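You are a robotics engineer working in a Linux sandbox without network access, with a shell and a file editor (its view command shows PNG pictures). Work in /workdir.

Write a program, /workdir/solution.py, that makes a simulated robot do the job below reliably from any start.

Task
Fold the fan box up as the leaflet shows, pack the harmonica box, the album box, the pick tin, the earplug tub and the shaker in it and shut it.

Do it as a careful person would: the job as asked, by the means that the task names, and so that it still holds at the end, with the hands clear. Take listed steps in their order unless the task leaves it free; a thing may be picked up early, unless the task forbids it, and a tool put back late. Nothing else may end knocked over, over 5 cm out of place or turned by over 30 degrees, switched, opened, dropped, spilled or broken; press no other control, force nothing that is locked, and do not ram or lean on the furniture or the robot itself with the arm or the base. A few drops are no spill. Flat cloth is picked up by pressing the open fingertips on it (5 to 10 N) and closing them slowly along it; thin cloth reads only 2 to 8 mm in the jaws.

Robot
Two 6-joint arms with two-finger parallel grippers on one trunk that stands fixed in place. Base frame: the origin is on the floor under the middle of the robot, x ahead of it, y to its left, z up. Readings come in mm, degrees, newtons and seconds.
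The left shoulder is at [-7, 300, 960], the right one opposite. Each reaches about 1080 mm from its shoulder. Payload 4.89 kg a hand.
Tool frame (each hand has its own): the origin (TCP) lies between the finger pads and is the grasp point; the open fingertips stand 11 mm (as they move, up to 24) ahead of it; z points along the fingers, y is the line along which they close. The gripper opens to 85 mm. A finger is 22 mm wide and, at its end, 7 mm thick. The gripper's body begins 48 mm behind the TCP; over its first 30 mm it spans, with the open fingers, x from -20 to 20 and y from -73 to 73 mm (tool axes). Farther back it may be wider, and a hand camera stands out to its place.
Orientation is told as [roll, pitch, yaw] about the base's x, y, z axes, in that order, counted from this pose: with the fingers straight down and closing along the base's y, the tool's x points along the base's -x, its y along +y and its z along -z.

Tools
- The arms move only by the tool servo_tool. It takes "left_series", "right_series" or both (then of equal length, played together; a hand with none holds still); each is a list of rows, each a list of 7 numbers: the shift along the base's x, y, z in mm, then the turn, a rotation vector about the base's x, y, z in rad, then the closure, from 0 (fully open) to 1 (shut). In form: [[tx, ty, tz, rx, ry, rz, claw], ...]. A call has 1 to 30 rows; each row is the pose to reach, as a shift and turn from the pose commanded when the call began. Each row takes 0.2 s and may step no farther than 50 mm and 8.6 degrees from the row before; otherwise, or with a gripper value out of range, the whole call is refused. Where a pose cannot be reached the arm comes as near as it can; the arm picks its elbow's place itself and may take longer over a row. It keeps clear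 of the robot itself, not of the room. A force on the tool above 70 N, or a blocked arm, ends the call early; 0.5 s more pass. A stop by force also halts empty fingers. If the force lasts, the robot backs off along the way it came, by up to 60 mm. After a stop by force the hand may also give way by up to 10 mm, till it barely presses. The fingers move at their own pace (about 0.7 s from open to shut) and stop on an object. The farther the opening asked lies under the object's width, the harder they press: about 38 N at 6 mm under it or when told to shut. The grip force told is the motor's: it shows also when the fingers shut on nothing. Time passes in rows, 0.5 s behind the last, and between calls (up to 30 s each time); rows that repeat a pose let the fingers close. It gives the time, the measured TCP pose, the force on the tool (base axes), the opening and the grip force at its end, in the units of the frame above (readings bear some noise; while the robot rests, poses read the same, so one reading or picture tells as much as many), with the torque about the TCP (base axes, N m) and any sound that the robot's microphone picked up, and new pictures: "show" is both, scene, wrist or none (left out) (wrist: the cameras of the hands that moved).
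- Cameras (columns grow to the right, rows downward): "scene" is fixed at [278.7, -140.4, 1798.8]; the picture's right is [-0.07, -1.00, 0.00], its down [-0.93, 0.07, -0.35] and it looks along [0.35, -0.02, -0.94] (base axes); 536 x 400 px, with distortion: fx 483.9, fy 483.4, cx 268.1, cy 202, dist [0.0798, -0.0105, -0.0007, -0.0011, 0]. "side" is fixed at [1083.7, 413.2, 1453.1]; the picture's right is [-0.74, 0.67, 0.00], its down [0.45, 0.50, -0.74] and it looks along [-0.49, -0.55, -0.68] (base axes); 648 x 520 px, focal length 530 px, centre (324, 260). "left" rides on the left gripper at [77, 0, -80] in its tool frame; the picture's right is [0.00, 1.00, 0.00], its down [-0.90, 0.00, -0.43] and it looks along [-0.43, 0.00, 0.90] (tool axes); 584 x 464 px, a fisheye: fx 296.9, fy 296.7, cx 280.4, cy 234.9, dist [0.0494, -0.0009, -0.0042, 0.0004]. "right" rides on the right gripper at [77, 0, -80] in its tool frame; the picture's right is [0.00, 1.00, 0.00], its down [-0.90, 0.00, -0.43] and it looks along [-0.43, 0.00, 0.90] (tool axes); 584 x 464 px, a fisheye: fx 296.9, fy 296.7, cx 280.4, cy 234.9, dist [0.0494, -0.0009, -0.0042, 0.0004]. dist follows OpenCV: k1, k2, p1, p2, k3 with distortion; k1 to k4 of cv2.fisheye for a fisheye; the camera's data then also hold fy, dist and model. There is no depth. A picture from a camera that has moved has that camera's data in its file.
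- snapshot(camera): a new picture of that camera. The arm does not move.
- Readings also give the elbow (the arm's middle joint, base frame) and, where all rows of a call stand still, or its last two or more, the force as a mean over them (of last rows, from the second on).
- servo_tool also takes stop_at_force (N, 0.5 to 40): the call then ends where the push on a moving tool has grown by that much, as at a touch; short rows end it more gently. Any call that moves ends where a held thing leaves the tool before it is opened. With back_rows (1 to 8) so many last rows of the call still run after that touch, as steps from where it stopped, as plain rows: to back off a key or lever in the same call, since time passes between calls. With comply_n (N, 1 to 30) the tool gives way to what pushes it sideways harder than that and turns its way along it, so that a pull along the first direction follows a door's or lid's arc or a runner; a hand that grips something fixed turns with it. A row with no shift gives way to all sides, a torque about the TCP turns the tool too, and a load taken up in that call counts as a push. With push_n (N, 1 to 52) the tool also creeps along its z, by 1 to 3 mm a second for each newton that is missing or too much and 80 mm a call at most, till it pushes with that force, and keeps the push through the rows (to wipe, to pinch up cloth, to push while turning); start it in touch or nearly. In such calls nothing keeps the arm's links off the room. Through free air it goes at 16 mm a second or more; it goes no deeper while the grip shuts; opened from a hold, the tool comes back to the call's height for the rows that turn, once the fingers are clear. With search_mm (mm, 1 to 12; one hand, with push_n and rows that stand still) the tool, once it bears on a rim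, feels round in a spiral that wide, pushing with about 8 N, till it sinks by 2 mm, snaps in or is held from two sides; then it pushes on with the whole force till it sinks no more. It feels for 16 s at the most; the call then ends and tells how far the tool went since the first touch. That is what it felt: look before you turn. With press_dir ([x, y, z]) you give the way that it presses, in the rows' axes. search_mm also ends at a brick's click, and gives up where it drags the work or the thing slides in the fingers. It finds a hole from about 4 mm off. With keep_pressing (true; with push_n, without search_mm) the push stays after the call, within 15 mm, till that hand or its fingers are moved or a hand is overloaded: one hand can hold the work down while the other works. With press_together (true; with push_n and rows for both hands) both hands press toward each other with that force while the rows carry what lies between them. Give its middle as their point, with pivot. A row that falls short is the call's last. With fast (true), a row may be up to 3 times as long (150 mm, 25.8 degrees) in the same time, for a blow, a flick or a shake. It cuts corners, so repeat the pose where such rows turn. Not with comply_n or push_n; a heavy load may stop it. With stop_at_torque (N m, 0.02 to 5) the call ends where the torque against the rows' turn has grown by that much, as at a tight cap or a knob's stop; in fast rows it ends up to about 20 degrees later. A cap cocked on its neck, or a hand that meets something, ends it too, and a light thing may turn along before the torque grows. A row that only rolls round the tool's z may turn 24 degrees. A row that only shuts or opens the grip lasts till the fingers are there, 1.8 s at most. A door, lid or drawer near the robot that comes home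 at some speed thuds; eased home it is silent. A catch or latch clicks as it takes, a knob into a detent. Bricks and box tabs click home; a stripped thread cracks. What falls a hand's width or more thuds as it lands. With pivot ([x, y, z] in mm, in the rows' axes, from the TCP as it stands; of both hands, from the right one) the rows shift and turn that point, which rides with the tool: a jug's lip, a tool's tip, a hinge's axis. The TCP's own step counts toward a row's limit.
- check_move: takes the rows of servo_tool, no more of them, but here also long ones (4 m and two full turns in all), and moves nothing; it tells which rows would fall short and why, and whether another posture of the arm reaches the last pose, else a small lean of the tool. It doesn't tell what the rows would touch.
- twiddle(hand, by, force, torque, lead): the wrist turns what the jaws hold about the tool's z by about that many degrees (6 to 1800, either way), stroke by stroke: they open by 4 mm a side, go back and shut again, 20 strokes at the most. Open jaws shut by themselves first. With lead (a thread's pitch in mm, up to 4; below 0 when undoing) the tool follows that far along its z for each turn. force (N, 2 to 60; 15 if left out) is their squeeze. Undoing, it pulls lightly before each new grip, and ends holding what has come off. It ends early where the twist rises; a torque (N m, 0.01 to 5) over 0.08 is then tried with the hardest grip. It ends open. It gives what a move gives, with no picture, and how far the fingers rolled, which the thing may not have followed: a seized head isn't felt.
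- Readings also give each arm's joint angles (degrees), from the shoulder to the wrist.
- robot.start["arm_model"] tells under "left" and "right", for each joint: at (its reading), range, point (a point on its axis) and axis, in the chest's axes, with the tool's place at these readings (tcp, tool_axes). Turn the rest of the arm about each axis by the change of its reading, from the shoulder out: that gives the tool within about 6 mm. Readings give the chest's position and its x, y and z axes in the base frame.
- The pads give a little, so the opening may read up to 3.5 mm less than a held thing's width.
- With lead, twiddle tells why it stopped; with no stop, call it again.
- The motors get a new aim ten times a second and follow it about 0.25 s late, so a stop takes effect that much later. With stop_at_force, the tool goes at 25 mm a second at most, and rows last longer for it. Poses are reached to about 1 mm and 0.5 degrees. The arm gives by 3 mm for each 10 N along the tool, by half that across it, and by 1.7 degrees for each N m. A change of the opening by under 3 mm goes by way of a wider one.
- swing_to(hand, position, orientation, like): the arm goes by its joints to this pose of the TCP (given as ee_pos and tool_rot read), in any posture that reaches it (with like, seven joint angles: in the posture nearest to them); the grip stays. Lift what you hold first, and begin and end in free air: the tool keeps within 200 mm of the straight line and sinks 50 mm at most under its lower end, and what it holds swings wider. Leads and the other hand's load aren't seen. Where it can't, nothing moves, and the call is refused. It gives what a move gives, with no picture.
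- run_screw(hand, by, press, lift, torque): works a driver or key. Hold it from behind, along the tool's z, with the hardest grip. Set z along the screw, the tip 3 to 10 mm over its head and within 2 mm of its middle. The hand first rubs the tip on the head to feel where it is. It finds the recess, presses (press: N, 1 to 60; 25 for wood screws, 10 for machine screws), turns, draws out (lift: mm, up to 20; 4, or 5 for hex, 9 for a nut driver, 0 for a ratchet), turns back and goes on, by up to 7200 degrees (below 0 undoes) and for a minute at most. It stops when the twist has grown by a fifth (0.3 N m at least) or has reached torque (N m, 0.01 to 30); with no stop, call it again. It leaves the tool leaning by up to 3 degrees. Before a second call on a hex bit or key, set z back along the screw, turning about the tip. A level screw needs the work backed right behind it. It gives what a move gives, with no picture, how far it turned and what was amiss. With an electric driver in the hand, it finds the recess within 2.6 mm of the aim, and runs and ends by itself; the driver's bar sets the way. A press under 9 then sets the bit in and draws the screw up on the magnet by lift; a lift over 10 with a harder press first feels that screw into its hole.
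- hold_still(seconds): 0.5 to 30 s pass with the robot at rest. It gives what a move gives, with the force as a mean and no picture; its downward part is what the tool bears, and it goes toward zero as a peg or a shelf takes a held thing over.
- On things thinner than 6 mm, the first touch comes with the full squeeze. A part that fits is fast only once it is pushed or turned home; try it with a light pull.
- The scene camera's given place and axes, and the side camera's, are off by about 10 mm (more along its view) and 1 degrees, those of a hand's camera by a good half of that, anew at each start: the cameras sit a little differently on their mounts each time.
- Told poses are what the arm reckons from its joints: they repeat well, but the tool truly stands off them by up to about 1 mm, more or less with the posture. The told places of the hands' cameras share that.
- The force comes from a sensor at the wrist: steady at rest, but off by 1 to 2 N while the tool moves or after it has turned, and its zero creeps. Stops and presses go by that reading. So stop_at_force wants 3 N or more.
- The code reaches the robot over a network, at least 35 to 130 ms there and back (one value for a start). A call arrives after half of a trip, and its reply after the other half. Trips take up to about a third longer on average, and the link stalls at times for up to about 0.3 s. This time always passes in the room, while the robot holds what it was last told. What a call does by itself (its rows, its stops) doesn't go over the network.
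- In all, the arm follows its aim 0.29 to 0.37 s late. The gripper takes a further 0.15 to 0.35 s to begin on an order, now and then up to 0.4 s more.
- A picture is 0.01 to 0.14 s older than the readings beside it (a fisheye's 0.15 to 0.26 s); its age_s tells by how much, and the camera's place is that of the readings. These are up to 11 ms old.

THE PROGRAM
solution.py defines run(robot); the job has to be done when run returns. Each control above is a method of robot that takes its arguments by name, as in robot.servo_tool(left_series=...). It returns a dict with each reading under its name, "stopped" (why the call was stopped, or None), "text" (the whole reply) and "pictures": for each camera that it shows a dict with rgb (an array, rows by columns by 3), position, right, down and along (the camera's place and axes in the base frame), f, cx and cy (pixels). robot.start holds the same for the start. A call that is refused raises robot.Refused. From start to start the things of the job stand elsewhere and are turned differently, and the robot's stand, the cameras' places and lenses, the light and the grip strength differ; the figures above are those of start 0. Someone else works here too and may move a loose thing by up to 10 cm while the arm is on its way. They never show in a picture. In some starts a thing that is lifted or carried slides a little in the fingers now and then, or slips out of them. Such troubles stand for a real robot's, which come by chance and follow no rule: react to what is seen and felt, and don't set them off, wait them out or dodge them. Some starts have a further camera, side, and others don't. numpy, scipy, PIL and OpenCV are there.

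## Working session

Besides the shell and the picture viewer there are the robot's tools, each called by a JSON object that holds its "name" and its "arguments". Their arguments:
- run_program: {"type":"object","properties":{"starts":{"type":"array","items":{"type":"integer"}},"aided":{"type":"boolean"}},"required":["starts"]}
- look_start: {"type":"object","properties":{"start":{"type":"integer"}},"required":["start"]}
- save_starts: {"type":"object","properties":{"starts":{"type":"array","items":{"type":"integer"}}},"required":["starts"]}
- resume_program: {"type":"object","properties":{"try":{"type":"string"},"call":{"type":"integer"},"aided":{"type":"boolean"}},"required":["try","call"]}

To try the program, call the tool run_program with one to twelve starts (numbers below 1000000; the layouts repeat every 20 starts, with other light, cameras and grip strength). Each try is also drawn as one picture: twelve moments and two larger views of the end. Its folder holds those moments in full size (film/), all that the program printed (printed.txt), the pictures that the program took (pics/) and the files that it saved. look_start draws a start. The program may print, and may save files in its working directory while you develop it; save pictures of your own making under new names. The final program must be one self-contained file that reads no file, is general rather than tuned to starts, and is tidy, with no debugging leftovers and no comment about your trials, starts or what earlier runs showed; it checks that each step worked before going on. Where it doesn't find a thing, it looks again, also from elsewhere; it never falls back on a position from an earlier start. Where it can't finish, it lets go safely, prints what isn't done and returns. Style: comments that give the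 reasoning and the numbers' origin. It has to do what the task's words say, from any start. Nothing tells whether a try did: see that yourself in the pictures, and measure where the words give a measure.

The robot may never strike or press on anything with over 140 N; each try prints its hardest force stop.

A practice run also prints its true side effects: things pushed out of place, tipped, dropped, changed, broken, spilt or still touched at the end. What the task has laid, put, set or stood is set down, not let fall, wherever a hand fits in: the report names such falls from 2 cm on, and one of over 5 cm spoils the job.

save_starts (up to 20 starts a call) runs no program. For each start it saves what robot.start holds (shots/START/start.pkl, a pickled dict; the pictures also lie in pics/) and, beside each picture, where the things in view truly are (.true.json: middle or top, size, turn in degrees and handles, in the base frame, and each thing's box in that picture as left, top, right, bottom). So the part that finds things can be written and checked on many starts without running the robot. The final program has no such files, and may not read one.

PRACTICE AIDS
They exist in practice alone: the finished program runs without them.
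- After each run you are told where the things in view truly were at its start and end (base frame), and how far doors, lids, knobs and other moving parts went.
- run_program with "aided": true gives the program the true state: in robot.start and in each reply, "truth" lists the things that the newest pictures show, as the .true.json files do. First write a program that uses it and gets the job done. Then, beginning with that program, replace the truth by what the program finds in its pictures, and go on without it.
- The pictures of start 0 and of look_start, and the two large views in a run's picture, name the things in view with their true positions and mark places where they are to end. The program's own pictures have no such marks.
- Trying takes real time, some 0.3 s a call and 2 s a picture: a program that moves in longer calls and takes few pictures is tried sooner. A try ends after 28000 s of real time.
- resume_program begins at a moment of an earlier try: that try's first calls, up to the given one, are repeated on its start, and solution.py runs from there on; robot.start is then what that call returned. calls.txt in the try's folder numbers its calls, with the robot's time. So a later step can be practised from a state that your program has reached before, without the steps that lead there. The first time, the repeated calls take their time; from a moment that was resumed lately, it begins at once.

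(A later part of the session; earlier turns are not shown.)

```bash
cd /workdir && cat src/6_fold.py src/7_pack.py
```

```text
# ------------------------------------------------------------------- folding
# A crease springs back to about 0.58 of the angle it was bent to, less 8
# degrees. So whatever has to stay upright is bent over to 160 degrees or more.

REACH = 895.0               # of an upright tool, from the arm's first axis,
FIRST_AXIS = (60.0, 420.0)  # which stands here for the left arm


def hold_down(bench, hand, x, y, force=36, axes=None):
    """Pin the card to the table with shut fingers."""
    arms = bench.arms
    axes = HOLDING[hand] if axes is None else axes
    start = arms.raised(hand, 14)
    arms.go(hand, start, Pose((x, y, start.place[2]), axes), Pose((x, y, 14), axes), step=25)
    free = arms.force(hand)[2]
    # The leaning tips touch at a height of 4.5 and give by 1 mm for 2.2 N.
    arms.go(hand, Pose((x, y, 4.5 - force / 2.2), axes), step=5, rest=2)
    if arms.force(hand)[2] - free < 0.4 * force:
        raise Trouble("the holding hand does not feel the card")


class Hinge:
    """Poses of a shut, upright finger whose side face works on a panel.

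    The side is flat; the finger's back is rounded and rides up on card.
    """

    def __init__(self, name, length, y=0):
        self.name, self.length = name, length
        self.outward = PANELS[name].outward
        self.origin = PANELS[name].crease * (1, 1, 0) + (0, y, 0)
        self.axes = tool(-90 * self.outward[1])

    def at(self, out, height):
        return Pose(self.origin + self.outward * (out + FINGER) + (0, 0, height), self.axes)

    def arc(self, radius, angles, above=CARD / 2):
        return [self.at(*polar(radius, angle) + (0, above)) for angle in angles]


def lift_edge(bench, hand, hinge, force=24):
    """Break a flat panel's crease, so that its edge stands off the table.

    No finger gets under flat card. Pressed against the cut edge, though, it
    takes the edge up by friction; the other hand pins the blank against that.
    """
    arms, holder = bench.arms, LEFT if hand == RIGHT else RIGHT
    pinned, outside = arms.aim(holder), hinge.length + 6
    # The edge is only 2.8 mm high, so the table's height is felt on the card.
    arms.go(hand, hinge.at(-16, 60), hinge.at(-16, 9), rest=0)
    arms.go(hand, hinge.at(-16, -0.5), step=4, rest=2)
    hinge.origin[2] = arms.measured(hand).place[2] - 2.5
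    for _ in range(TRIES):
        arms.go(hand, arms.raised(hand, 12), hinge.at(outside, 12), hinge.at(outside, 0.7), step=15, rest=2)
        free = arms.force(hand)
        radius = hinge.length - force / STIFFNESS
        # The holder leans into the push, or the blank would creep away with it.
        arms.move({hand: [hinge.at(radius, 0.7)], holder: [arms.aim(holder, hinge.outward * force / 8)]},
                  step=4, rest=2)
        radius -= np.clip((force - (arms.force(hand) - free) @ hinge.outward) / STIFFNESS, -3, 4)
        arms.go(hand, *hinge.arc(radius, np.linspace(0, 49, 8), 0.9), step=5)
        still_on_edge = np.linalg.norm(arms.force(hand) - free) > 5
        height = 0.75 * radius + 7
        arms.move({hand: [hinge.at(0.9 * hinge.length, height), hinge.at(outside + 3, height),
                          hinge.at(outside + 3, 3)], holder: [pinned]}, step=10)
        if still_on_edge:
            return
        force += 3
    raise Trouble("the card's edge does not come up")


def fold_up(bench, hinge, bend, seconds, viewpoint, least):
    """Sweep a panel up with the left hand, on along `bend`, and hold it there.

    It is done when the panel, seen from the viewpoint, stays at `least` degrees.
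    """
    arms, scale = bench.arms, hinge.length / 48
    rise = [hinge.at(hinge.length + 9, 3), hinge.at(42 * scale, 3),
            hinge.at(31 * scale, 16 * scale), hinge.at(15 * scale, 28 * scale)]
    for _ in range(TRIES):
        if bench.state.get(hinge.name, 0) < 10:
            lift_edge(bench, LEFT, hinge)
        else:
            arms.go(LEFT, hinge.at(hinge.length + 9, CLEAR))
        arms.go(LEFT, *rise, *bend, step=9)
        if seconds:
            arms.wait(seconds)
        arms.go(LEFT, *bend[::-1], hinge.at(20, 42), hinge.at(22, CLEAR), step=15, rest=0)
        bench.state[hinge.name] = least + 10
        if bench.angle(bench.look(LEFT, viewpoint), hinge.name) >= least:
            return
    raise Trouble("a panel does not stay up")


def fold_side(bench, x):
    viewpoint = Pose((45 + 70 * x, 70, 120), tool())
    hold_down(bench, RIGHT, -10 * x, -10)
    bench.look(LEFT, viewpoint)
    hinge = Hinge(("side", x), SIDE_HEIGHT, 10)
    # From 135 degrees on the ears drag on the blank; they give way and are left
    # bent back by 35. The last pose lies 8 mm inside the side, to press it on.
    bend = [hinge.at(*place) for place in ((0, 34), (-15, 33), (-26, 26), (-35.5, 12))]
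    bench.state.update({("ear", x, y): -35 for y in (FRONT, BACK)})
    fold_up(bench, hinge, bend, 8, viewpoint, 80)


def slide_box(bench, hand, handle, viewpoint, x, y):
    """Pinch a standing wall and slide the box to (x, y), square to the table."""
    arms = bench.arms
    wide = handle._replace(gap=40)
    above = wide._replace(place=np.add(handle.place, (0, 0, 60)))
    for _ in range(TRIES + 1):
        bench.look(hand, viewpoint)
        state = bench.state
        if np.hypot(state["x"] - x, state["y"] - y) < 10 and abs(state["yaw"]) < 4:
            return
        arms.go(hand, above, wide, rest=0)
        if arms.grip(hand, 0) > 1:
            # Straight away from the things first, and only then the turn.
            for change in ({"y": max(y, state["y"])}, {"x": x, "y": y, "yaw": 0.0}):
                bench.adopt({**bench.state, **change})
                if not arms.go(hand, handle, step=12, carrying=True):
                    short = arms.frame[:3, :3] @ (arms.measured(hand).place - handle.place)
                    bench.adopt({**bench.state, "x": bench.state["x"] + short[0], "y": bench.state["y"] + short[1]})
                    break
        arms.grip(hand, wide.gap)
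        arms.go(hand, arms.raised(hand, CLEAR), rest=0)
    raise Trouble("the box does not follow the hand")


def fold_sides(bench):
    """Leaflet, step 2. The first side then serves as a handle.

    By it the blank goes where there is room to work: 50 mm clear of the things,
    away from the leaflet, and with its far edge in the left arm's reach.
    """
    arms, state = bench.arms, bench.state
    fold_side(bench, NEAR)
    bench.seek(THINGS)
    x = bench.edge + np.clip(710 - bench.edge, 95, 110)
    in_reach = FIRST_AXIS[1] - np.sqrt(max(REACH ** 2 - (x + 160 - FIRST_AXIS[0]) ** 2, 0))
    y = max(bench.things_end() + 250, in_reach, state["y"])
    slide_box(bench, LEFT, Pose((-SIDE_X - 0.5, 20, 18), tool(-90)), Pose((-10, 60, 120), tool(-45)), x, y)
    arms.move({LEFT: [Pose((60, 80, 120), tool())], RIGHT: [Pose((0, -100, 100), HOLDING[RIGHT])]})
    fold_side(bench, FAR)


def fold_ear(bench, hand, x, y):
    """Sweep an ear inward, then press it against its side between the fingers."""
    def pad(inward, beyond, gap, height=26):
        """The inner pad stands so far inside the side and beyond the ear's crease."""
        return Pose((x * (SIDE_X + 1 - inward + gap / 2), y * (EAR_Y + beyond), height), tool(-90 * y), gap)

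    arms = bench.arms
    arms.go(hand, pad(-48, 36, 0, CLEAR), pad(-48, 36, 0), step=30, rest=0)
    arms.go(hand, pad(0, 42, 0), pad(20, 30, 0), pad(20, 45, 0), *[pad(20, 45, 70)] * 3,
            pad(22, 25, 70), pad(25, 5, 70), pad(22, -15, 70), pad(18, -28, 70), step=11)
    # A gap of 16 mm, 43 mm from the crease, bends it to 164 degrees.
    arms.go(hand, pad(16, -32, 50), pad(16, -32, 35), pad(16, -32, 24), pad(15, -32, 16), step=5, rest=4)
    arms.go(hand, pad(20, -30, 50), pad(30, -10, 70), pad(30, 10, 70, 30), pad(30, 10, 70, CLEAR), step=15, rest=0)


def fold_ears(bench):
    """Leaflet, step 3. Each hand folds the pair on its side while the other holds."""
    arms = bench.arms
    for hand, holder, y in ((LEFT, RIGHT, BACK), (RIGHT, LEFT, FRONT)):
        viewpoint = Pose((0, 70 * y, 105), tool(-90 * y))
        if y == FRONT:
            arms.move({RIGHT: [arms.raised(RIGHT, 20), Pose((0, -110, 90), HOLDING[RIGHT]), viewpoint],
                       LEFT: [arms.aim(LEFT), Pose((0, 100, 90), HOLDING[LEFT])]}, rest=2)
            bench.look(RIGHT)
        hold_down(bench, holder, 0, -45 * y, 32)
        bench.look(hand)
        waiting = (FAR, NEAR)
        for _ in range(TRIES):
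            for x in waiting:
                fold_ear(bench, hand, x, y)
                bench.state.update({("ear", x, y): 92, ("side", x): 85})
            view = bench.look(hand, viewpoint)
            waiting = [x for x in waiting if bench.angle(view, ("ear", x, y), -50) < 75]
            if not waiting:
                break
        else:
            raise Trouble("an ear does not stay in")


def roll_front_wall(bench):
    """Leaflet, steps 4 and 5, while the left hand still pins the floor."""
    def pad(y, height, lean=0, gap=0):
        return Pose((0, y - gap / 2, height), tool(lean=(0, -lean)), gap)

    arms = bench.arms
    # More than 16 N would buckle the three panels in a row.
    lift_edge(bench, RIGHT, Hinge("wall top", FRONT_END - TOP_Y), 16)
    # The finger leans in under the lifted edge and carries it over the ears.
    arms.go(RIGHT, pad(-210, 5, 35), pad(-196, 5, 35), pad(-188, 22, 35), pad(-175, 40, 35), pad(-158, 58, 35),
            pad(-135, 72, 30), pad(-115, 78, 20), pad(-103, 80, 15), pad(-90, 80, 10), pad(-78, 76, 5),
            pad(-68, 72), step=7, rest=2)
    # Then one finger backs the wall from outside, while the other turns the
    # inner wall down and draws it in.
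    for y, height, gap in ((-68, 72, 50), (-60, 52, 50), (-60, 42, 42), (-66, 32, 33),
                           (-76, 26, 22), (-84, 24, 14), (-90, 24, 7), (DOUBLE_WALL_Y, 24, 0)):
        arms.go(RIGHT, pad(y, height, gap=gap), step=7, rest=2)
    if not 6.5 < arms.measured(RIGHT).gap < 13:  # three layers of card and their play
        raise Trouble("the inner wall did not roll over")
    seat_tabs(bench)
    bench.state.update(dict.fromkeys(["front wall", "wall top", "inner wall", ("side", NEAR), ("side", FAR),
                                      ("ear", NEAR, FRONT), ("ear", FAR, FRONT)], 90))


def seat_tabs(bench):
    """Press the wall's top down with the left hand till both tabs click home.

    The right hand's pinch brings the tabs over their slots, but also clamps the
    inner wall; it slides down as the pinch is eased.
    """
    def pinch(x, gap):
        return Pose((x, DOUBLE_WALL_Y, 24), tool(), gap)

    def press(y, height):
        return Pose((-70, y, height), tool(-90, (-25, 0)))

    arms = bench.arms
    arms.go(RIGHT, pinch(0, 17), pinch(0, 17), pinch(60, 17), pinch(60, 11), step=15, rest=3)
    arms.go(LEFT, arms.raised(LEFT, 20), Pose((0, 30, 80), HOLDING[LEFT]), press(-30, 85), press(-92.5, 70),
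            press(-92.5, 60))
    for height in (41, 38, 36, 35):  # 28 to 45 N on a top that ends 51 mm high
        arms.go(LEFT, press(-92, height), step=3, rest=2)
        arms.grip(RIGHT, 0)
        arms.grip(RIGHT, 14)
        if arms.clicks >= 2:
            break
    arms.grip(RIGHT, 30)
    arms.move({LEFT: [press(-92, 70), press(0, 100), Pose((-40, 250, 130), tool())],
               RIGHT: [arms.aim(RIGHT), arms.raised(RIGHT, CLEAR)]})
    if arms.clicks < 2:
        raise Trouble("the tabs did not click into their slots")


def fold_wings_and_flap(bench):
    """Leaflet, step 6. The box first comes back, for the right hand to reach the lid."""
    arms = bench.arms
    bench.seek(THINGS)
    y = min(bench.state["y"], max(bench.things_end() + WALL_Y + 65, -30))
    slide_box(bench, RIGHT, Pose((0, DOUBLE_WALL_Y, 22), tool()), Pose((10, -110, 130), tool()), bench.state["x"], y)
    arms.move({LEFT: [Pose((-30, 330, 120), tool())],
               RIGHT: [arms.aim(RIGHT), Pose((0, 50, 100), HOLDING[RIGHT]), Pose((0, 200, 60), HOLDING[RIGHT])]})
    for x in (NEAR, FAR):
        viewpoint = Pose((50 + 80 * x, 320, 115), tool())
        hold_down(bench, RIGHT, -10 * x, 235)
        bench.look(LEFT, viewpoint)
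        # Nothing latches the lid: the wings hold it by pressing on the sides.
        # So they are bent just past upright, which leaves them their spring.
        hinge = Hinge(("wing", x), WING_DEPTH, 248)
        fold_up(bench, hinge, hinge.arc(30, (90, 105)), 0, viewpoint, 38)
    viewpoint = Pose((0, 310, 105), tool(-90))
    hold_down(bench, RIGHT, 0, 215)
    bench.look(LEFT, viewpoint)
    # The flap has to lean inward by itself to pass inside the front wall.
    hinge = Hinge("flap", FLAP_DEPTH)
    fold_up(bench, hinge, hinge.arc(28.5, (90, 110, 130, 150, 168)), 8, viewpoint, 92)


def raise_back_wall(bench):
    """Leaflet, step 7. A push on the lid would bend the wrong crease, so the
    left hand takes the near wing and turns lid and back wall as one piece."""
    def on_wing(angle, gap=0, out=0, back=0):
        turned = PANELS["back wall"].fold(angle)
        return Pose(apply(turned, (-WING_X - out, 262 + back, 15 + back)), turned[:3, :3] @ tool(-90, (0, 45)), gap)

    arms, holding = bench.arms, tool(lean=(0, -30))
    arms.move({RIGHT: [arms.raised(RIGHT, 20), Pose((0, 200, 70), holding), Pose((30, 25, 85), holding)],
               LEFT: [Pose((-40, 340, 110), tool(-90))]}, rest=2)
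    bench.look(LEFT)
    hold_down(bench, RIGHT, 30, 25, 22, holding)
    for _ in range(TRIES):
        angle = bench.state.get("back wall", 0)
        arms.go(LEFT, on_wing(angle, 60, 14, 70), on_wing(angle, 60, 14), rest=0)
        arms.go(LEFT, on_wing(angle, 40, 12), on_wing(angle, 20, 6), on_wing(angle), step=3, rest=4)
        if arms.measured(LEFT).gap > 1 and arms.go(LEFT, *map(on_wing, np.linspace(angle, 91, 14)), carrying=True):
            arms.wait(6)  # held for a while, a crease keeps some 8 degrees more
            # The lid's weight brings it back to about 37 degrees: it is led there.
            arms.go(LEFT, *map(on_wing, range(84, 40, -7)), carrying=True)
        arms.go(LEFT, arms.aim(LEFT, (-12, 0, 0))._replace(gap=50), rest=4)
        bench.state["back wall"] = 37
        away = arms.aim(LEFT, -70 * arms.aim(LEFT).axes[:, 2])
        view = bench.look(LEFT, away, Pose((-70, 230, 250), tool()))
        if bench.angle(view, "back wall", 0, 90) > 24:
            arms.move({RIGHT: [arms.raised(RIGHT, CLEAR), Pose((20, -10, 130), tool())],
                       LEFT: [Pose((-70, 400, 250), tool(-90))]})
            return
    raise Trouble("the back wall does not stay up")


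# ------------------------------------------------------------------- packing

GRIP_HEIGHT = 5.0
OVER_BOX = Pose((20, -10, 130), tool())


def spot_in_box(bench, thing):
    """A thing's x, y and yaw in the box frame; half a turn makes no difference."""
    spot = np.linalg.inv(bench.arms.frame) @ bench.spots[thing]
    return spot[0, 3], spot[1, 3], (np.degrees(np.arctan2(spot[1, 0], spot[0, 0])) + 90) % 180 - 90


def outline_in_box(bench, thing):
    x, y, yaw = spot_in_box(bench, thing)
    return apply(level_frame(x, y, 0, yaw), footprint(thing))


def plan_grip(bench, thing):
    """The grip across a thing that best keeps the fingers off things and walls.

    It is taken at the middle and with 10 mm of play a side, where there is room.
    The camera is turned toward the robot or the box, where the air is free.
    """
    x, y, yaw = spot_in_box(bench, thing)
    walls = [rectangle(2, WALL_Y) + (sign * SIDE_X, 0, 0) for sign in (NEAR, FAR)]
    walls += [rectangle(28, 3) + (sign * 65, EAR_Y, 0) for sign in (NEAR, FAR)]
    walls += [rectangle(SIDE_X, 5) + (0, DOUBLE_WALL_Y, 0)]
    others = [outline_in_box(bench, other) for other in bench.spots if other != thing]
    yaws = range(-105, 65, 15) if is_round(thing) else [(yaw + 115) % 180 - 115]
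    height = GRIP_HEIGHT + (CARD if abs(x) < SIDE_X and abs(y) < WALL_Y else 0)
    options = []
    for angle, along, play in grid(yaws, span(0.3 * (thing.length - thing.width), 6), (10, 6, 3)):
        place = level_frame(*(x, y) + polar(along, angle), height, angle)
        half = thing.width / 2 + play
        fingers = np.vstack([rectangle(FINGER, 4) + (0, sign * (half + 4), 0) for sign in (-1, 1)])
        knuckles = rectangle(18, half + 20)  # the hand's size at the walls' height
        room = min(clearance(apply(place, fingers), others), clearance(apply(place, knuckles), walls))
        merit = min(room, 4) + 0.25 * play - 0.08 * abs(along) - 0.005 * abs(angle)
        options.append((merit, Pose(place[:3, 3], tool(angle), 2 * half)))
    return max(options, key=lambda option: option[0])[1]


def at_height(pose, height):
    return pose._replace(place=np.array([*pose.place[:2], height]))


def pick_up(bench, thing):
    """Grip a thing; tell if it is in the fingers. It may have been moved, so
    the hand only goes down where it has just seen it from right above."""
    arms = bench.arms
    for _ in range(2 * TRIES):
        hover = at_height(plan_grip(bench, thing), 90)
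        arms.go(RIGHT, arms.raised(RIGHT, 90), hover, rest=2)
        if thing not in bench.note_things(arms.view(RIGHT), THINGS):
            bench.seek([thing])
        grip = plan_grip(bench, thing)
        if np.linalg.norm(grip.place[:2] - hover.place[:2]) < 15:
            break
    arms.go(RIGHT, at_height(grip, 90), at_height(grip, 55), rest=0)
    if arms.go(RIGHT, grip, step=5, stop_at_force=5):
        # 8 mm under the thinnest side gives the full squeeze, however it lies.
        if thing.height - 4 < arms.grip(RIGHT, thing.height - 8) < thing.width + 5:
            return True
        arms.grip(RIGHT, grip.gap)
    arms.go(RIGHT, arms.raised(RIGHT, 90))
    return False


def set_down(arms, height):
    """Lower what the right hand holds till it rests, and let go of it."""
    arms.go(RIGHT, at_height(arms.aim(RIGHT), height), step=4, stop_at_force=4, carrying=True)
    arms.grip(RIGHT, arms.measured(RIGHT).gap + 8)
    arms.go(RIGHT, arms.raised(RIGHT, 90), step=20, rest=0)


def carry_in(bench, thing):
    """Carry the thing to its place: low over the table, rising only for the wall."""
    arms, gap = bench.arms, thing.height - 8
    start = arms.aim(RIGHT)
    gate = -WALL_Y - 20 - thing.length / 2
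    over = Pose((*thing.place, 68), tool(), gap)
    way = [at_height(start, 68)]
    if start.place[1] < gate:
        way = [at_height(start, 40), *(Pose((thing.place[0], gate, height), tool(), gap) for height in (40, 68))]
    if arms.go(RIGHT, *way, over, step=25, rest=2, carrying=True) and arms.measured(RIGHT).gap > gap + 3:
        bench.track(arms.view(RIGHT))
        if arms.go(RIGHT, over, at_height(over, 55), rest=0, carrying=True):
            set_down(arms, GRIP_HEIGHT + CARD - 0.5)


def is_packed(bench, thing):
    """It has to be at its place, or it takes the room of a neighbour or a wing."""
    x, y, yaw = spot_in_box(bench, thing)
    return abs(x - thing.place[0]) < 9 and abs(y - thing.place[1]) < 6 and (is_round(thing) or abs(yaw) < 10)


def pack(bench):
    """Put the things in one by one, and look into the box after each."""
    for _ in range(3 * len(THINGS)):
        seen = bench.note_things(bench.look(RIGHT, bench.arms.raised(RIGHT, 90), OVER_BOX), THINGS)
        waiting = [thing for thing in THINGS if not (thing in seen and is_packed(bench, thing))]
        if not waiting:
            return
        if pick_up(bench, waiting[0]):
            carry_in(bench, waiting[0])
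    raise Trouble("not in place: " + ", ".join(thing.name for thing in waiting))
```

```bash
cd /workdir && cat src/8_shut.py src/9_run.py
```

```text
# ------------------------------------------------------------------ shutting

FORK_TILT = 15.0


def lid_frame(wall, lid):
    return PANELS["back wall"].fold(wall) @ PANELS["lid"].fold(lid)


def fork(wall, lid, lean, out=122, along=140):
    """The wide open left hand astride the lid's near edge.

    One fingertip lies on the lid's outside, `along` from its crease. The hand is
    tilted, so the other reaches 21 mm down the near wing, `out` from the middle.
    """
    turned = lid_frame(wall, lid)
    axes = turned[:3, :3] @ turn("y", FORK_TILT) @ turned[:3, :3].T @ tool(-90, (0, lean))
    on_lid = apply(turned, (polar(OPEN, FORK_TILT)[0] - out, LID_Y + along, 0))
    return Pose(on_lid - axes[:, 1] * OPEN / 2 + axes[:, 0] * FINGER, axes, OPEN)


def tucker(lid, out):
    """The right hand's sides against the far wing, `out` from the middle.

    The fingers are a little open: one bends the wing, the other meets its crease
    when it is 8 degrees past upright, and keeps it from being bent any further.
    """
    turned = lid_frame(90, lid)
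    axes = turn("x", lid) @ tool(-8, (12, 0))
    return Pose(apply(turned, (out, LID_Y + 140, 14)) - axes[:, 0] * FINGER, axes, 14)


def swing_lid_over(bench):
    """Push the lid from behind till it leans over the box, which the right hand holds."""
    arms = bench.arms
    handle = Pose((0, DOUBLE_WALL_Y, 28), tool(), 30)
    below = max(bench.state["back wall"] - 22, 12)
    entry = fork(below, 0, 45, along=215)
    arms.move({RIGHT: [at_height(handle, 90)], LEFT: [entry._replace(place=(-80, 400, 200))]}, rest=2)
    bench.look(RIGHT)
    arms.move({RIGHT: [at_height(handle, 70), handle], LEFT: [arms.aim(LEFT), entry]})
    if arms.grip(RIGHT, 0) < 6:
        raise Trouble("the front wall is not between the fingers")
    way = ((below, 0, 45, 160), (25, 0, 45, 160), (35, 0, 45, 160), (45, 2, 45, 160), (55, 3, 45, 160),
           (65, 6, 40, 155), (75, 8, 35, 150), (85, 10, 30, 145), (90, 15, 25, 140), (90, 22, 20, 140))
    arms.go(LEFT, *(fork(wall, lid, lean, along=along) for wall, lid, lean, along in way), step=15, rest=2)
    arms.grip(RIGHT, handle.gap)
    arms.go(RIGHT, at_height(handle, 70), rest=0)


def tuck_wings(bench):
    """Squeeze both wings in and lead the lid down till they are between the sides."""
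    arms = bench.arms
    arms.go(RIGHT, tucker(22, 128)._replace(place=(140, -80, 120)), tucker(22, 128), rest=2)
    free = arms.force(RIGHT)[0] - arms.force(LEFT)[0]
    # Each hand aims 4 mm inside the wing's crease, which gives about 11 N.
    arms.move({LEFT: [fork(90, 22, 20, 78.5)], RIGHT: [tucker(22, 82)]}, step=5, rest=2)
    if arms.force(RIGHT)[0] - arms.force(LEFT)[0] - free < 8:
        raise Trouble("the hands do not feel the wings")
    # The wings reach the sides' tops at 42 degrees, and are 13 mm deep at 62.
    for lids in ((32, 42, 48), (55, 62)):
        free = arms.force(LEFT)[2]
        arms.move({LEFT: [fork(90, lid, max(42 - lid, 0), 78.5) for lid in lids],
                   RIGHT: [tucker(lid, 82) for lid in lids]}, step=8, rest=2)
        if arms.force(LEFT)[2] - free > 12:
            raise Trouble("a wing has caught on a side")
    arms.move({LEFT: [fork(90, 62, 0, 110)], RIGHT: [tucker(62, 114)]}, step=5)
    arms.go(RIGHT, tucker(62, 130), Pose((100, -170, 100), tool(lean=(0, -45))),
            Pose((0, -170, 62), tool(lean=(0, -50))))


def press_lid(bench):
    """Press the lid home. Should the flap land on the front wall, push it in."""
    arms = bench.arms
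    waiting, free = arms.aim(RIGHT), arms.force(LEFT)[2]
    arms.go(LEFT, fork(90, 72, 0, 110), fork(90, 80, 0, 110), step=10, rest=2)
    if arms.force(LEFT)[2] - free > 8:
        arms.go(LEFT, fork(90, 75, 0, 110))
        arms.go(RIGHT, waiting._replace(place=(0, -85, 62)), step=10)
        arms.go(LEFT, fork(90, 79, 0, 110), step=5)
        arms.go(RIGHT, waiting, rest=2)
        if arms.force(LEFT)[2] - free > 8:
            raise Trouble("the flap does not go inside the front wall")
    arms.go(LEFT, fork(90, 86, 0, 110), fork(90, 92, 0, 110), step=5, stop_at_force=15)
    arms.wait(10)  # for the lid's crease to set
    arms.go(LEFT, arms.aim(LEFT, (-5, 0, 50)), step=15, rest=0)


def shut(bench):
    """Leaflet, step 8."""
    swing_lid_over(bench)
    tuck_wings(bench)
    press_lid(bench)
    bench.state.update(dict.fromkeys(["back wall", "lid", "flap", ("wing", NEAR), ("wing", FAR)], 90))
    bench.arms.move({LEFT: [Pose((-60, 220, 170), tool(-90), OPEN)], RIGHT: [Pose((0, -170, 110), tool())]})
    bench.arms.wait(3)
    if bench.angle(bench.look(RIGHT), "lid", 30, 96) < 86:
        raise Trouble("the lid does not stay shut")


# ------------------------------------------------------------------- the job

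STEPS = (
    ("find the flat box", Bench.survey),
    ("fold the sides up", fold_sides),
    ("fold the ears in", fold_ears),
    ("fold the front wall up and roll it over", roll_front_wall),
    ("fold the wings and the flap up", fold_wings_and_flap),
    ("fold the back wall up", raise_back_wall),
    ("pack the five things", pack),
    ("shut the lid", shut),
)


def let_go(arms):
    """Set down what is held, ease the fingers and lift both hands clear."""
    if arms.measured(RIGHT).gap > max(arms.aim(RIGHT).gap + 3, 14):
        set_down(arms, GRIP_HEIGHT)
    eased = {hand: arms.measured(hand) for hand in HANDS}
    eased = {hand: pose._replace(gap=min(pose.gap + 15, OPEN)) for hand, pose in eased.items()}
    arms.move({hand: [pose] for hand, pose in eased.items()}, rest=4)
    arms.move({hand: [arms.raised(hand, 150)] for hand in HANDS}, step=15)


def run(robot):
    bench = Bench(robot)
    for number, (_, step) in enumerate(STEPS):
        try:
            step(bench)
        except (Trouble, robot.Refused) as trouble:
            print(f"Stopped: {trouble}. Not done: {'; '.join(name for name, _ in STEPS[number:])}.")
            try:
                let_go(bench.arms)
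            except (Trouble, robot.Refused) as further:
                print(f"The hands may not be clear: {further}.")
            return
    print("The fan box is folded, packed and shut.")
```

```bash
cd /workdir && mv src/5_job.py exp/5_job.py && ./build dev.py && wc -l main.py && cat lg && ls runs
```

```text
1319 main.py
#!/bin/bash
cd /workdir; date; d=$(ls -d runs/* | tail -${1:-1}); for x in $d; do echo $x; cat $x/log.txt; done
002_start0
003_start3
004_start3
005_start3
006_start3
007_start3
008_start3
009_start3
010_start3
011_start3
012_start3
013_start3
014_start3
015_start3
016_start3
017_start3
018_start3
019_start3
020_start3
021_start3
022_start3
023_start3
024_start3
026_start1
026_start12
026_start13
026_start15
026_start16
026_start17
026_start2
026_start7
```

{"name": "run_program", "arguments": {"starts": [3,17,1,2], "aided": true}}

```text
start 3: the program ran to its end; ended at 616 s after 265 calls; force stops 0; side effects: none; picture: runs/027_start3/film.png
truly, at the start (base frame, mm): fan box middle [577.0, 20.0, 741.0], turned 1.0 degrees; harmonica box middle [567.0, -400.0, 751.0], turned 107.0 degrees; fan box inside top [577.0, 21.0, 743.0], turned 1.0 degrees; album box middle [662.0, -233.0, 749.0], turned 90.0 degrees; pick tin middle [511.0, -273.0, 749.0], turned -18.0 degrees; earplug tub middle [584.0, -268.0, 750.0], turned -86.0 degrees; shaker middle [647.0, -404.0, 751.0], turned -58.0 degrees; fan box left side middle [461.0, 17.0, 741.0], turned to 0.0 degrees (shut 90.0, open 0.0); fan box back wall middle [574.0, 140.0, 741.0], turned to -0.0 degrees (shut 90.0, open 0.0); fan box right side middle [692.0, 22.0, 741.0], turned to 0.0 degrees (shut 90.0, open 0.0); fan box left back ear middle [459.0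, 137.0, 741.0], turned to 0.0 degrees (shut 90.0, open 0.0); fan box front wall middle [579.0, -101.0, 741.0], turned to -0.0 degrees (shut 90.0, open 0.0); fan box right back ear middle [689.0, 142.0, 741.0], turned to 0.0 degrees (shut 90.0, open 0.0); fan box wall top middle [580.0, -128.0, 741.0], turned to -0.0 degrees (shut 90.0, open 0.0); fan box left front ear middle [464.0, -105.0, 741.0], turned to -0.0 degrees (shut 90.0, open 0.0); fan box right front ear middle [695.0, -100.0, 741.0], turned to -0.0 degrees (shut 90.0, open 0.0)
truly, at the end (base frame, mm): fan box middle [527.0, -37.0, 741.0], turned 0.0 degrees; harmonica box middle [514.0, 27.0, 754.0], turned 179.0 degrees; fan box inside top [527.0, -35.0, 743.0], turned 0.0 degrees; album box middle [490.0, -75.0, 752.0], turned 180.0 degrees; pick tin middle [572.0, -77.0, 752.0], turned 0.0 degrees; earplug tub middle [579.0, -19.0, 753.0], turned -87.0 degrees; shaker middle [496.0, -19.0, 754.0], turned 0.0 degrees; fan box wall top middle [526.0, -130.0, 790.0], turned to 77.6 degrees (shut 90.0, open 0.0); fan box front wall middle [526.0, -133.0, 766.0], turned to 89.6 degrees (shut 90.0, open 0.0); fan box inner wall middle [526.0, -126.0, 767.0], turned to 101.3 degrees (shut 90.0, open 0.0); fan box lid flap middle [526.0, -119.0, 766.0], turned to 99.9 degrees (shut 90.0, open 0.0); fan box right front ear middle [589.0, -130.0, 766.0], turned to 89.6 degrees (shut 90.0, open 0.0); fan box left front ear middle [463.0, -130.0, 766.0], turned to 89.6 degrees (shut 90.0, open 0.0); fan box lid middle [527.0, -32.0, 787.0], turned to 90.8 degrees (shut 90.0, open 0.0); fan box left back ear middle [462.0, 56.0, 766.0], turned to 91.8 degrees (shut 90.0, open 0.0); fan box back wall middle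 [527.0, 60.0, 766.0], turned to 90.6 degrees (shut 90.0, open 0.0)
truly, parts that move: fan box left side turns from 90 (shut) to 0 (open) degrees: 0 at the start, 0 to 157.7 on the way, 89.3 at the end; fan box back wall turns from 90 (shut) to 0 (open) degrees: -0 at the start, -0.1 to 90.6 on the way, 90.6 at the end; fan box right side turns from 90 (shut) to 0 (open) degrees: 0 at the start, 0 to 156.8 on the way, 88.7 at the end; fan box left back ear turns from 90 (shut) to 0 (open) degrees: 0 at the start, -68.4 to 162.4 on the way, 91.8 at the end; fan box front wall turns from 90 (shut) to 0 (open) degrees: -0 at the start, -0.1 to 90.6 on the way, 89.6 at the end; fan box right back ear turns from 90 (shut) to 0 (open) degrees: 0 at the start, -65.4 to 163.7 on the way, 91.9 at the end; fan box wall top turns from 90 (shut) to 0 (open) degrees: -0 at the start, -0.9 to 81.8 on the way, 77.6 at the end; fan box left front ear turns from 90 (shut) to 0 (open) degrees: -0 at the start, -68.5 to 162.9 on the way, 89.6 at the end
The fan box is folded, packed and shut.

start 17: the program ran to its end; ended at 247 s after 108 calls; force stops 0; side effects: none; picture: runs/027_start17/film.png
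truly, at the start (base frame, mm): fan box middle [800.0, 46.0, 741.0], turned -29.0 degrees; harmonica box middle [707.0, -243.0, 751.0], turned -154.0 degrees; fan box inside top [801.0, 48.0, 743.0], turned -29.0 degrees; album box middle [820.0, -428.0, 749.0], turned 155.0 degrees; pick tin middle [725.0, -435.0, 749.0], turned 15.0 degrees; earplug tub middle [868.0, -197.0, 750.0], turned -21.0 degrees; shaker middle [759.0, -341.0, 751.0], turned -179.0 degrees; fan box left side middle [699.0, 103.0, 741.0], turned to 0.0 degrees (shut 90.0, open 0.0); fan box left front ear middle [640.0, -5.0, 741.0], turned to -0.0 degrees (shut 90.0, open 0.0); fan box left back ear middle [758.0, 208.0, 741.0], turned to 0.0 degrees (shut 90.0, open 0.0); fan box front wall middle [741.0, -59.0, 741.0], turned to -0.0 degrees (shut 90.0, open 0.0); fan box wall top middle [728.0, -83.0, 741.0], turned to -0.0 degrees (shut 90.0, open 0.0); fan box inner wall middle [715.0, -107.0, 741.0], turned to 0.0 degrees (shut 90.0, open 0.0); fan box back wall middle [859.0, 152.0, 741.0], turned to -0.0 degrees (shut 90.0, open 0.0); fan box left lid wing middle [824.0, 307.0, 741.0], turned to 0.0 degrees (shut 90.0, open 0.0); fan box right side middle [901.0, -10.0, 741.0], turned to 0.0 degrees (shut 90.0, open 0.0)
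truly, at the end (base frame, mm): fan box middle [714.0, 74.0, 741.0], turned 0.0 degrees; harmonica box middle [707.0, -243.0, 751.0], turned -154.0 degrees; fan box inside top [714.0, 76.0, 743.0], turned 0.0 degrees; album box middle [820.0, -428.0, 749.0], turned 155.0 degrees; pick tin middle [725.0, -435.0, 749.0], turned 15.0 degrees; earplug tub middle [868.0, -197.0, 750.0], turned -21.0 degrees; shaker middle [759.0, -341.0, 751.0], turned -179.0 degrees; fan box inner wall middle [713.0, -32.0, 800.0], turned to 42.1 degrees (shut 90.0, open 0.0); fan box wall top middle [713.0, -52.0, 782.0], turned to 49.0 degrees (shut 90.0, open 0.0); fan box front wall middle [713.0, -37.0, 760.0], turned to 51.1 degrees (shut 90.0, open 0.0); fan box left front ear middle [651.0, -19.0, 766.0], turned to 89.3 degrees (shut 90.0, open 0.0); fan box left back ear middle [649.0, 167.0, 766.0], turned to 91.3 degrees (shut 90.0, open 0.0); fan box right front ear middle [776.0, -19.0, 766.0], turned to 89.2 degrees (shut 90.0, open 0.0); fan box right back ear middle [779.0, 167.0, 766.0], turned to 91.0 degrees (shut 90.0, open 0.0); fan box left side middle [622.0, 75.0, 766.0], turned to 89.5 degrees (shut 90.0, open 0.0); fan box back wall middle [714.0, 195.0, 741.0], turned to 0.0 degrees (shut 90.0, open 0.0)
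truly, parts that move: fan box left side turns from 90 (shut) to 0 (open) degrees: 0 at the start, 0 to 154.1 on the way, 89.5 at the end; fan box left front ear turns from 90 (shut) to 0 (open) degrees: -0 at the start, -56.6 to 164.2 on the way, 89.3 at the end; fan box left back ear turns from 90 (shut) to 0 (open) degrees: 0 at the start, -56.6 to 162.2 on the way, 91.3 at the end; fan box front wall turns from 90 (shut) to 0 (open) degrees: -0 at the start, -0.1 to 90.7 on the way, 51.1 at the end; fan box wall top turns from 90 (shut) to 0 (open) degrees: -0 at the start, -0 to 93 on the way, 49 at the end; fan box inner wall turns from 90 (shut) to 0 (open) degrees: 0 at the start, 0 to 81.5 on the way, 42.1 at the end; fan box back wall turns from 90 (shut) to 0 (open) degrees: -0 at the start, -0.1 to 0.2 on the way, 0 at the end; fan box left lid wing turns from 90 (shut) to 0 (open) degrees: 0 at the start, 0 to 0 on the way, 0 at the end
Stopped: the inner wall did not roll over. Not done: fold the front wall up and roll it over; fold the wings and the flap up; fold the back wall up; pack the five things; shut the lid.

start 1: the program ran to its end; ended at 610 s after 269 calls; force stops 0; side effects: none; picture: runs/027_start1/film.png
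truly, at the start (base frame, mm): fan box middle [506.0, 14.0, 741.0], turned -12.0 degrees; harmonica box middle [446.0, -345.0, 751.0], turned -22.0 degrees; fan box inside top [506.0, 16.0, 743.0], turned -12.0 degrees; album box middle [430.0, -249.0, 749.0], turned -33.0 degrees; pick tin middle [523.0, -267.0, 749.0], turned -164.0 degrees; earplug tub middle [488.0, -469.0, 750.0], turned 88.0 degrees; shaker middle [608.0, -421.0, 751.0], turned 100.0 degrees; fan box right side middle [619.0, -10.0, 741.0], turned to 0.0 degrees (shut 90.0, open 0.0); fan box right front ear middle [594.0, -129.0, 741.0], turned to -0.0 degrees (shut 90.0, open 0.0); fan box front wall middle [481.0, -104.0, 741.0], turned to -0.0 degrees (shut 90.0, open 0.0); fan box wall top middle [476.0, -131.0, 741.0], turned to -0.0 degrees (shut 90.0, open 0.0); fan box right back ear middle [644.0, 108.0, 741.0], turned to 0.0 degrees (shut 90.0, open 0.0); fan box inner wall middle [470.0, -157.0, 741.0], turned to 0.0 degrees (shut 90.0, open 0.0); fan box back wall middle [531.0, 132.0, 741.0], turned to -0.0 degrees (shut 90.0, open 0.0); fan box left side middle [393.0, 38.0, 741.0], turned to 0.0 degrees (shut 90.0, open 0.0); fan box left front ear middle [368.0, -82.0, 741.0], turned to -0.0 degrees (shut 90.0, open 0.0)
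truly, at the end (base frame, mm): fan box middle [476.0, -33.0, 741.0], turned 1.0 degrees; harmonica box middle [462.0, 30.0, 754.0], turned 0.0 degrees; fan box inside top [476.0, -31.0, 743.0], turned 1.0 degrees; album box middle [440.0, -71.0, 752.0], turned 1.0 degrees; pick tin middle [520.0, -73.0, 752.0], turned -179.0 degrees; earplug tub middle [528.0, -15.0, 753.0], turned 88.0 degrees; shaker middle [445.0, -17.0, 754.0], turned -180.0 degrees; fan box wall top middle [477.0, -127.0, 790.0], turned to 81.8 degrees (shut 90.0, open 0.0); fan box front wall middle [477.0, -130.0, 766.0], turned to 89.5 degrees (shut 90.0, open 0.0); fan box inner wall middle [477.0, -123.0, 767.0], turned to 97.3 degrees (shut 90.0, open 0.0); fan box lid flap middle [477.0, -115.0, 765.0], turned to 102.3 degrees (shut 90.0, open 0.0); fan box right front ear middle [539.0, -126.0, 766.0], turned to 89.6 degrees (shut 90.0, open 0.0); fan box left front ear middle [414.0, -127.0, 766.0], turned to 89.6 degrees (shut 90.0, open 0.0); fan box lid middle [476.0, -29.0, 787.0], turned to 91.1 degrees (shut 90.0, open 0.0); fan box left back ear middle [410.0, 59.0, 766.0], turned to 91.0 degrees (shut 90.0, open 0.0); fan box back wall middle [475.0, 63.0, 766.0], turned to 90.5 degrees (shut 90.0, open 0.0)
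truly, parts that move: fan box right side turns from 90 (shut) to 0 (open) degrees: 0 at the start, 0 to 157.7 on the way, 88.9 at the end; fan box right front ear turns from 90 (shut) to 0 (open) degrees: -0 at the start, -68.5 to 162.5 on the way, 89.6 at the end; fan box front wall turns from 90 (shut) to 0 (open) degrees: -0 at the start, -0.1 to 90.6 on the way, 89.5 at the end; fan box wall top turns from 90 (shut) to 0 (open) degrees: -0 at the start, -0 to 87.7 on the way, 81.8 at the end; fan box right back ear turns from 90 (shut) to 0 (open) degrees: 0 at the start, -68.5 to 163.9 on the way, 91.9 at the end; fan box inner wall turns from 90 (shut) to 0 (open) degrees: 0 at the start, 0 to 131.9 on the way, 97.3 at the end; fan box back wall turns from 90 (shut) to 0 (open) degrees: -0 at the start, -0.1 to 90.6 on the way, 90.5 at the end; fan box left side turns from 90 (shut) to 0 (open) degrees: 0 at the start, 0 to 159.2 on the way, 89.4 at the end
The fan box is folded, packed and shut.

start 2: the program ran to its end; ended at 591 s after 260 calls; force stops 0; side effects: fan box lid is still touched; fan box right dust is still touched; fan box left dust is still touched; picture: runs/027_start2/film.png
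truly, at the start (base frame, mm): fan box middle [559.0, -60.0, 741.0], turned -8.0 degrees; harmonica box middle [467.0, -313.0, 751.0], turned 81.0 degrees; fan box inside top [559.0, -58.0, 743.0], turned -8.0 degrees; album box middle [645.0, -320.0, 749.0], turned -24.0 degrees; pick tin middle [624.0, -416.0, 749.0], turned 73.0 degrees; earplug tub middle [544.0, -328.0, 750.0], turned 24.0 degrees; shaker middle [639.0, -542.0, 751.0], turned 71.0 degrees; fan box back wall middle [576.0, 60.0, 741.0], turned to -0.0 degrees (shut 90.0, open 0.0); fan box left back ear middle [462.0, 76.0, 741.0], turned to 0.0 degrees (shut 90.0, open 0.0); fan box left side middle [444.0, -43.0, 741.0], turned to 0.0 degrees (shut 90.0, open 0.0); fan box right back ear middle [690.0, 43.0, 741.0], turned to 0.0 degrees (shut 90.0, open 0.0); fan box right side middle [673.0, -76.0, 741.0], turned to 0.0 degrees (shut 90.0, open 0.0); fan box inner wall middle [534.0, -233.0, 741.0], turned to 0.0 degrees (shut 90.0, open 0.0); fan box lid middle [593.0, 174.0, 741.0], turned to 0.0 degrees (shut 90.0, open 0.0); fan box front wall middle [541.0, -179.0, 741.0], turned to -0.0 degrees (shut 90.0, open 0.0); fan box wall top middle [538.0, -206.0, 741.0], turned to -0.0 degrees (shut 90.0, open 0.0)
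truly, at the end (base frame, mm): fan box middle [563.0, -81.0, 753.0], turned 10.0 degrees; harmonica box middle [537.0, -19.0, 764.0], turned -171.0 degrees; fan box inside top [563.0, -79.0, 754.0], turned 10.0 degrees; album box middle [531.0, -126.0, 759.0], turned 10.0 degrees; pick tin middle [611.0, -113.0, 769.0], turned -170.0 degrees; earplug tub middle [609.0, -54.0, 771.0], turned 33.0 degrees; shaker middle [530.0, -68.0, 762.0], turned -171.0 degrees; fan box right lid wing middle [615.0, -38.0, 881.0], turned to 131.1 degrees (shut 90.0, open 0.0); fan box lid middle [540.0, -37.0, 877.0], turned to 33.2 degrees (shut 90.0, open 0.0); fan box left lid wing middle [446.0, -68.0, 859.0], turned to 51.2 degrees (shut 90.0, open 0.0); fan box lid flap middle [543.0, -102.0, 940.0], turned to 97.4 degrees (shut 90.0, open 0.0); fan box right side middle [650.0, -66.0, 788.0], turned to 88.8 degrees (shut 90.0, open 0.0); fan box right front ear middle [638.0, -163.0, 785.0], turned to 89.6 degrees (shut 90.0, open 0.0); fan box left back ear middle [480.0, -2.0, 769.0], turned to 92.5 degrees (shut 90.0, open 0.0); fan box wall top middle [573.0, -174.0, 801.0], turned to 74.0 degrees (shut 90.0, open 0.0); fan box left side middle [470.0, -97.0, 765.0], turned to 88.3 degrees (shut 90.0, open 0.0)
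truly, parts that move: fan box back wall turns from 90 (shut) to 0 (open) degrees: -0 at the start, -0.2 to 90.6 on the way, 90.6 at the end; fan box left back ear turns from 90 (shut) to 0 (open) degrees: 0 at the start, -68.9 to 162 on the way, 92.5 at the end; fan box left side turns from 90 (shut) to 0 (open) degrees: 0 at the start, 0 to 157.8 on the way, 88.3 at the end; fan box right back ear turns from 90 (shut) to 0 (open) degrees: 0 at the start, -63.4 to 163.1 on the way, 92.1 at the end; fan box right side turns from 90 (shut) to 0 (open) degrees: 0 at the start, 0 to 156.2 on the way, 88.8 at the end; fan box inner wall turns from 90 (shut) to 0 (open) degrees: 0 at the start, 0 to 125.6 on the way, 104.8 at the end; fan box lid turns from 90 (shut) to 0 (open) degrees: 0 at the start, -0.6 to 45.8 on the way, 33.2 at the end; fan box front wall turns from 90 (shut) to 0 (open) degrees: -0 at the start, -0.1 to 90.7 on the way, 89.5 at the end
Stopped: a wing has caught on a side. Not done: shut the lid.
```

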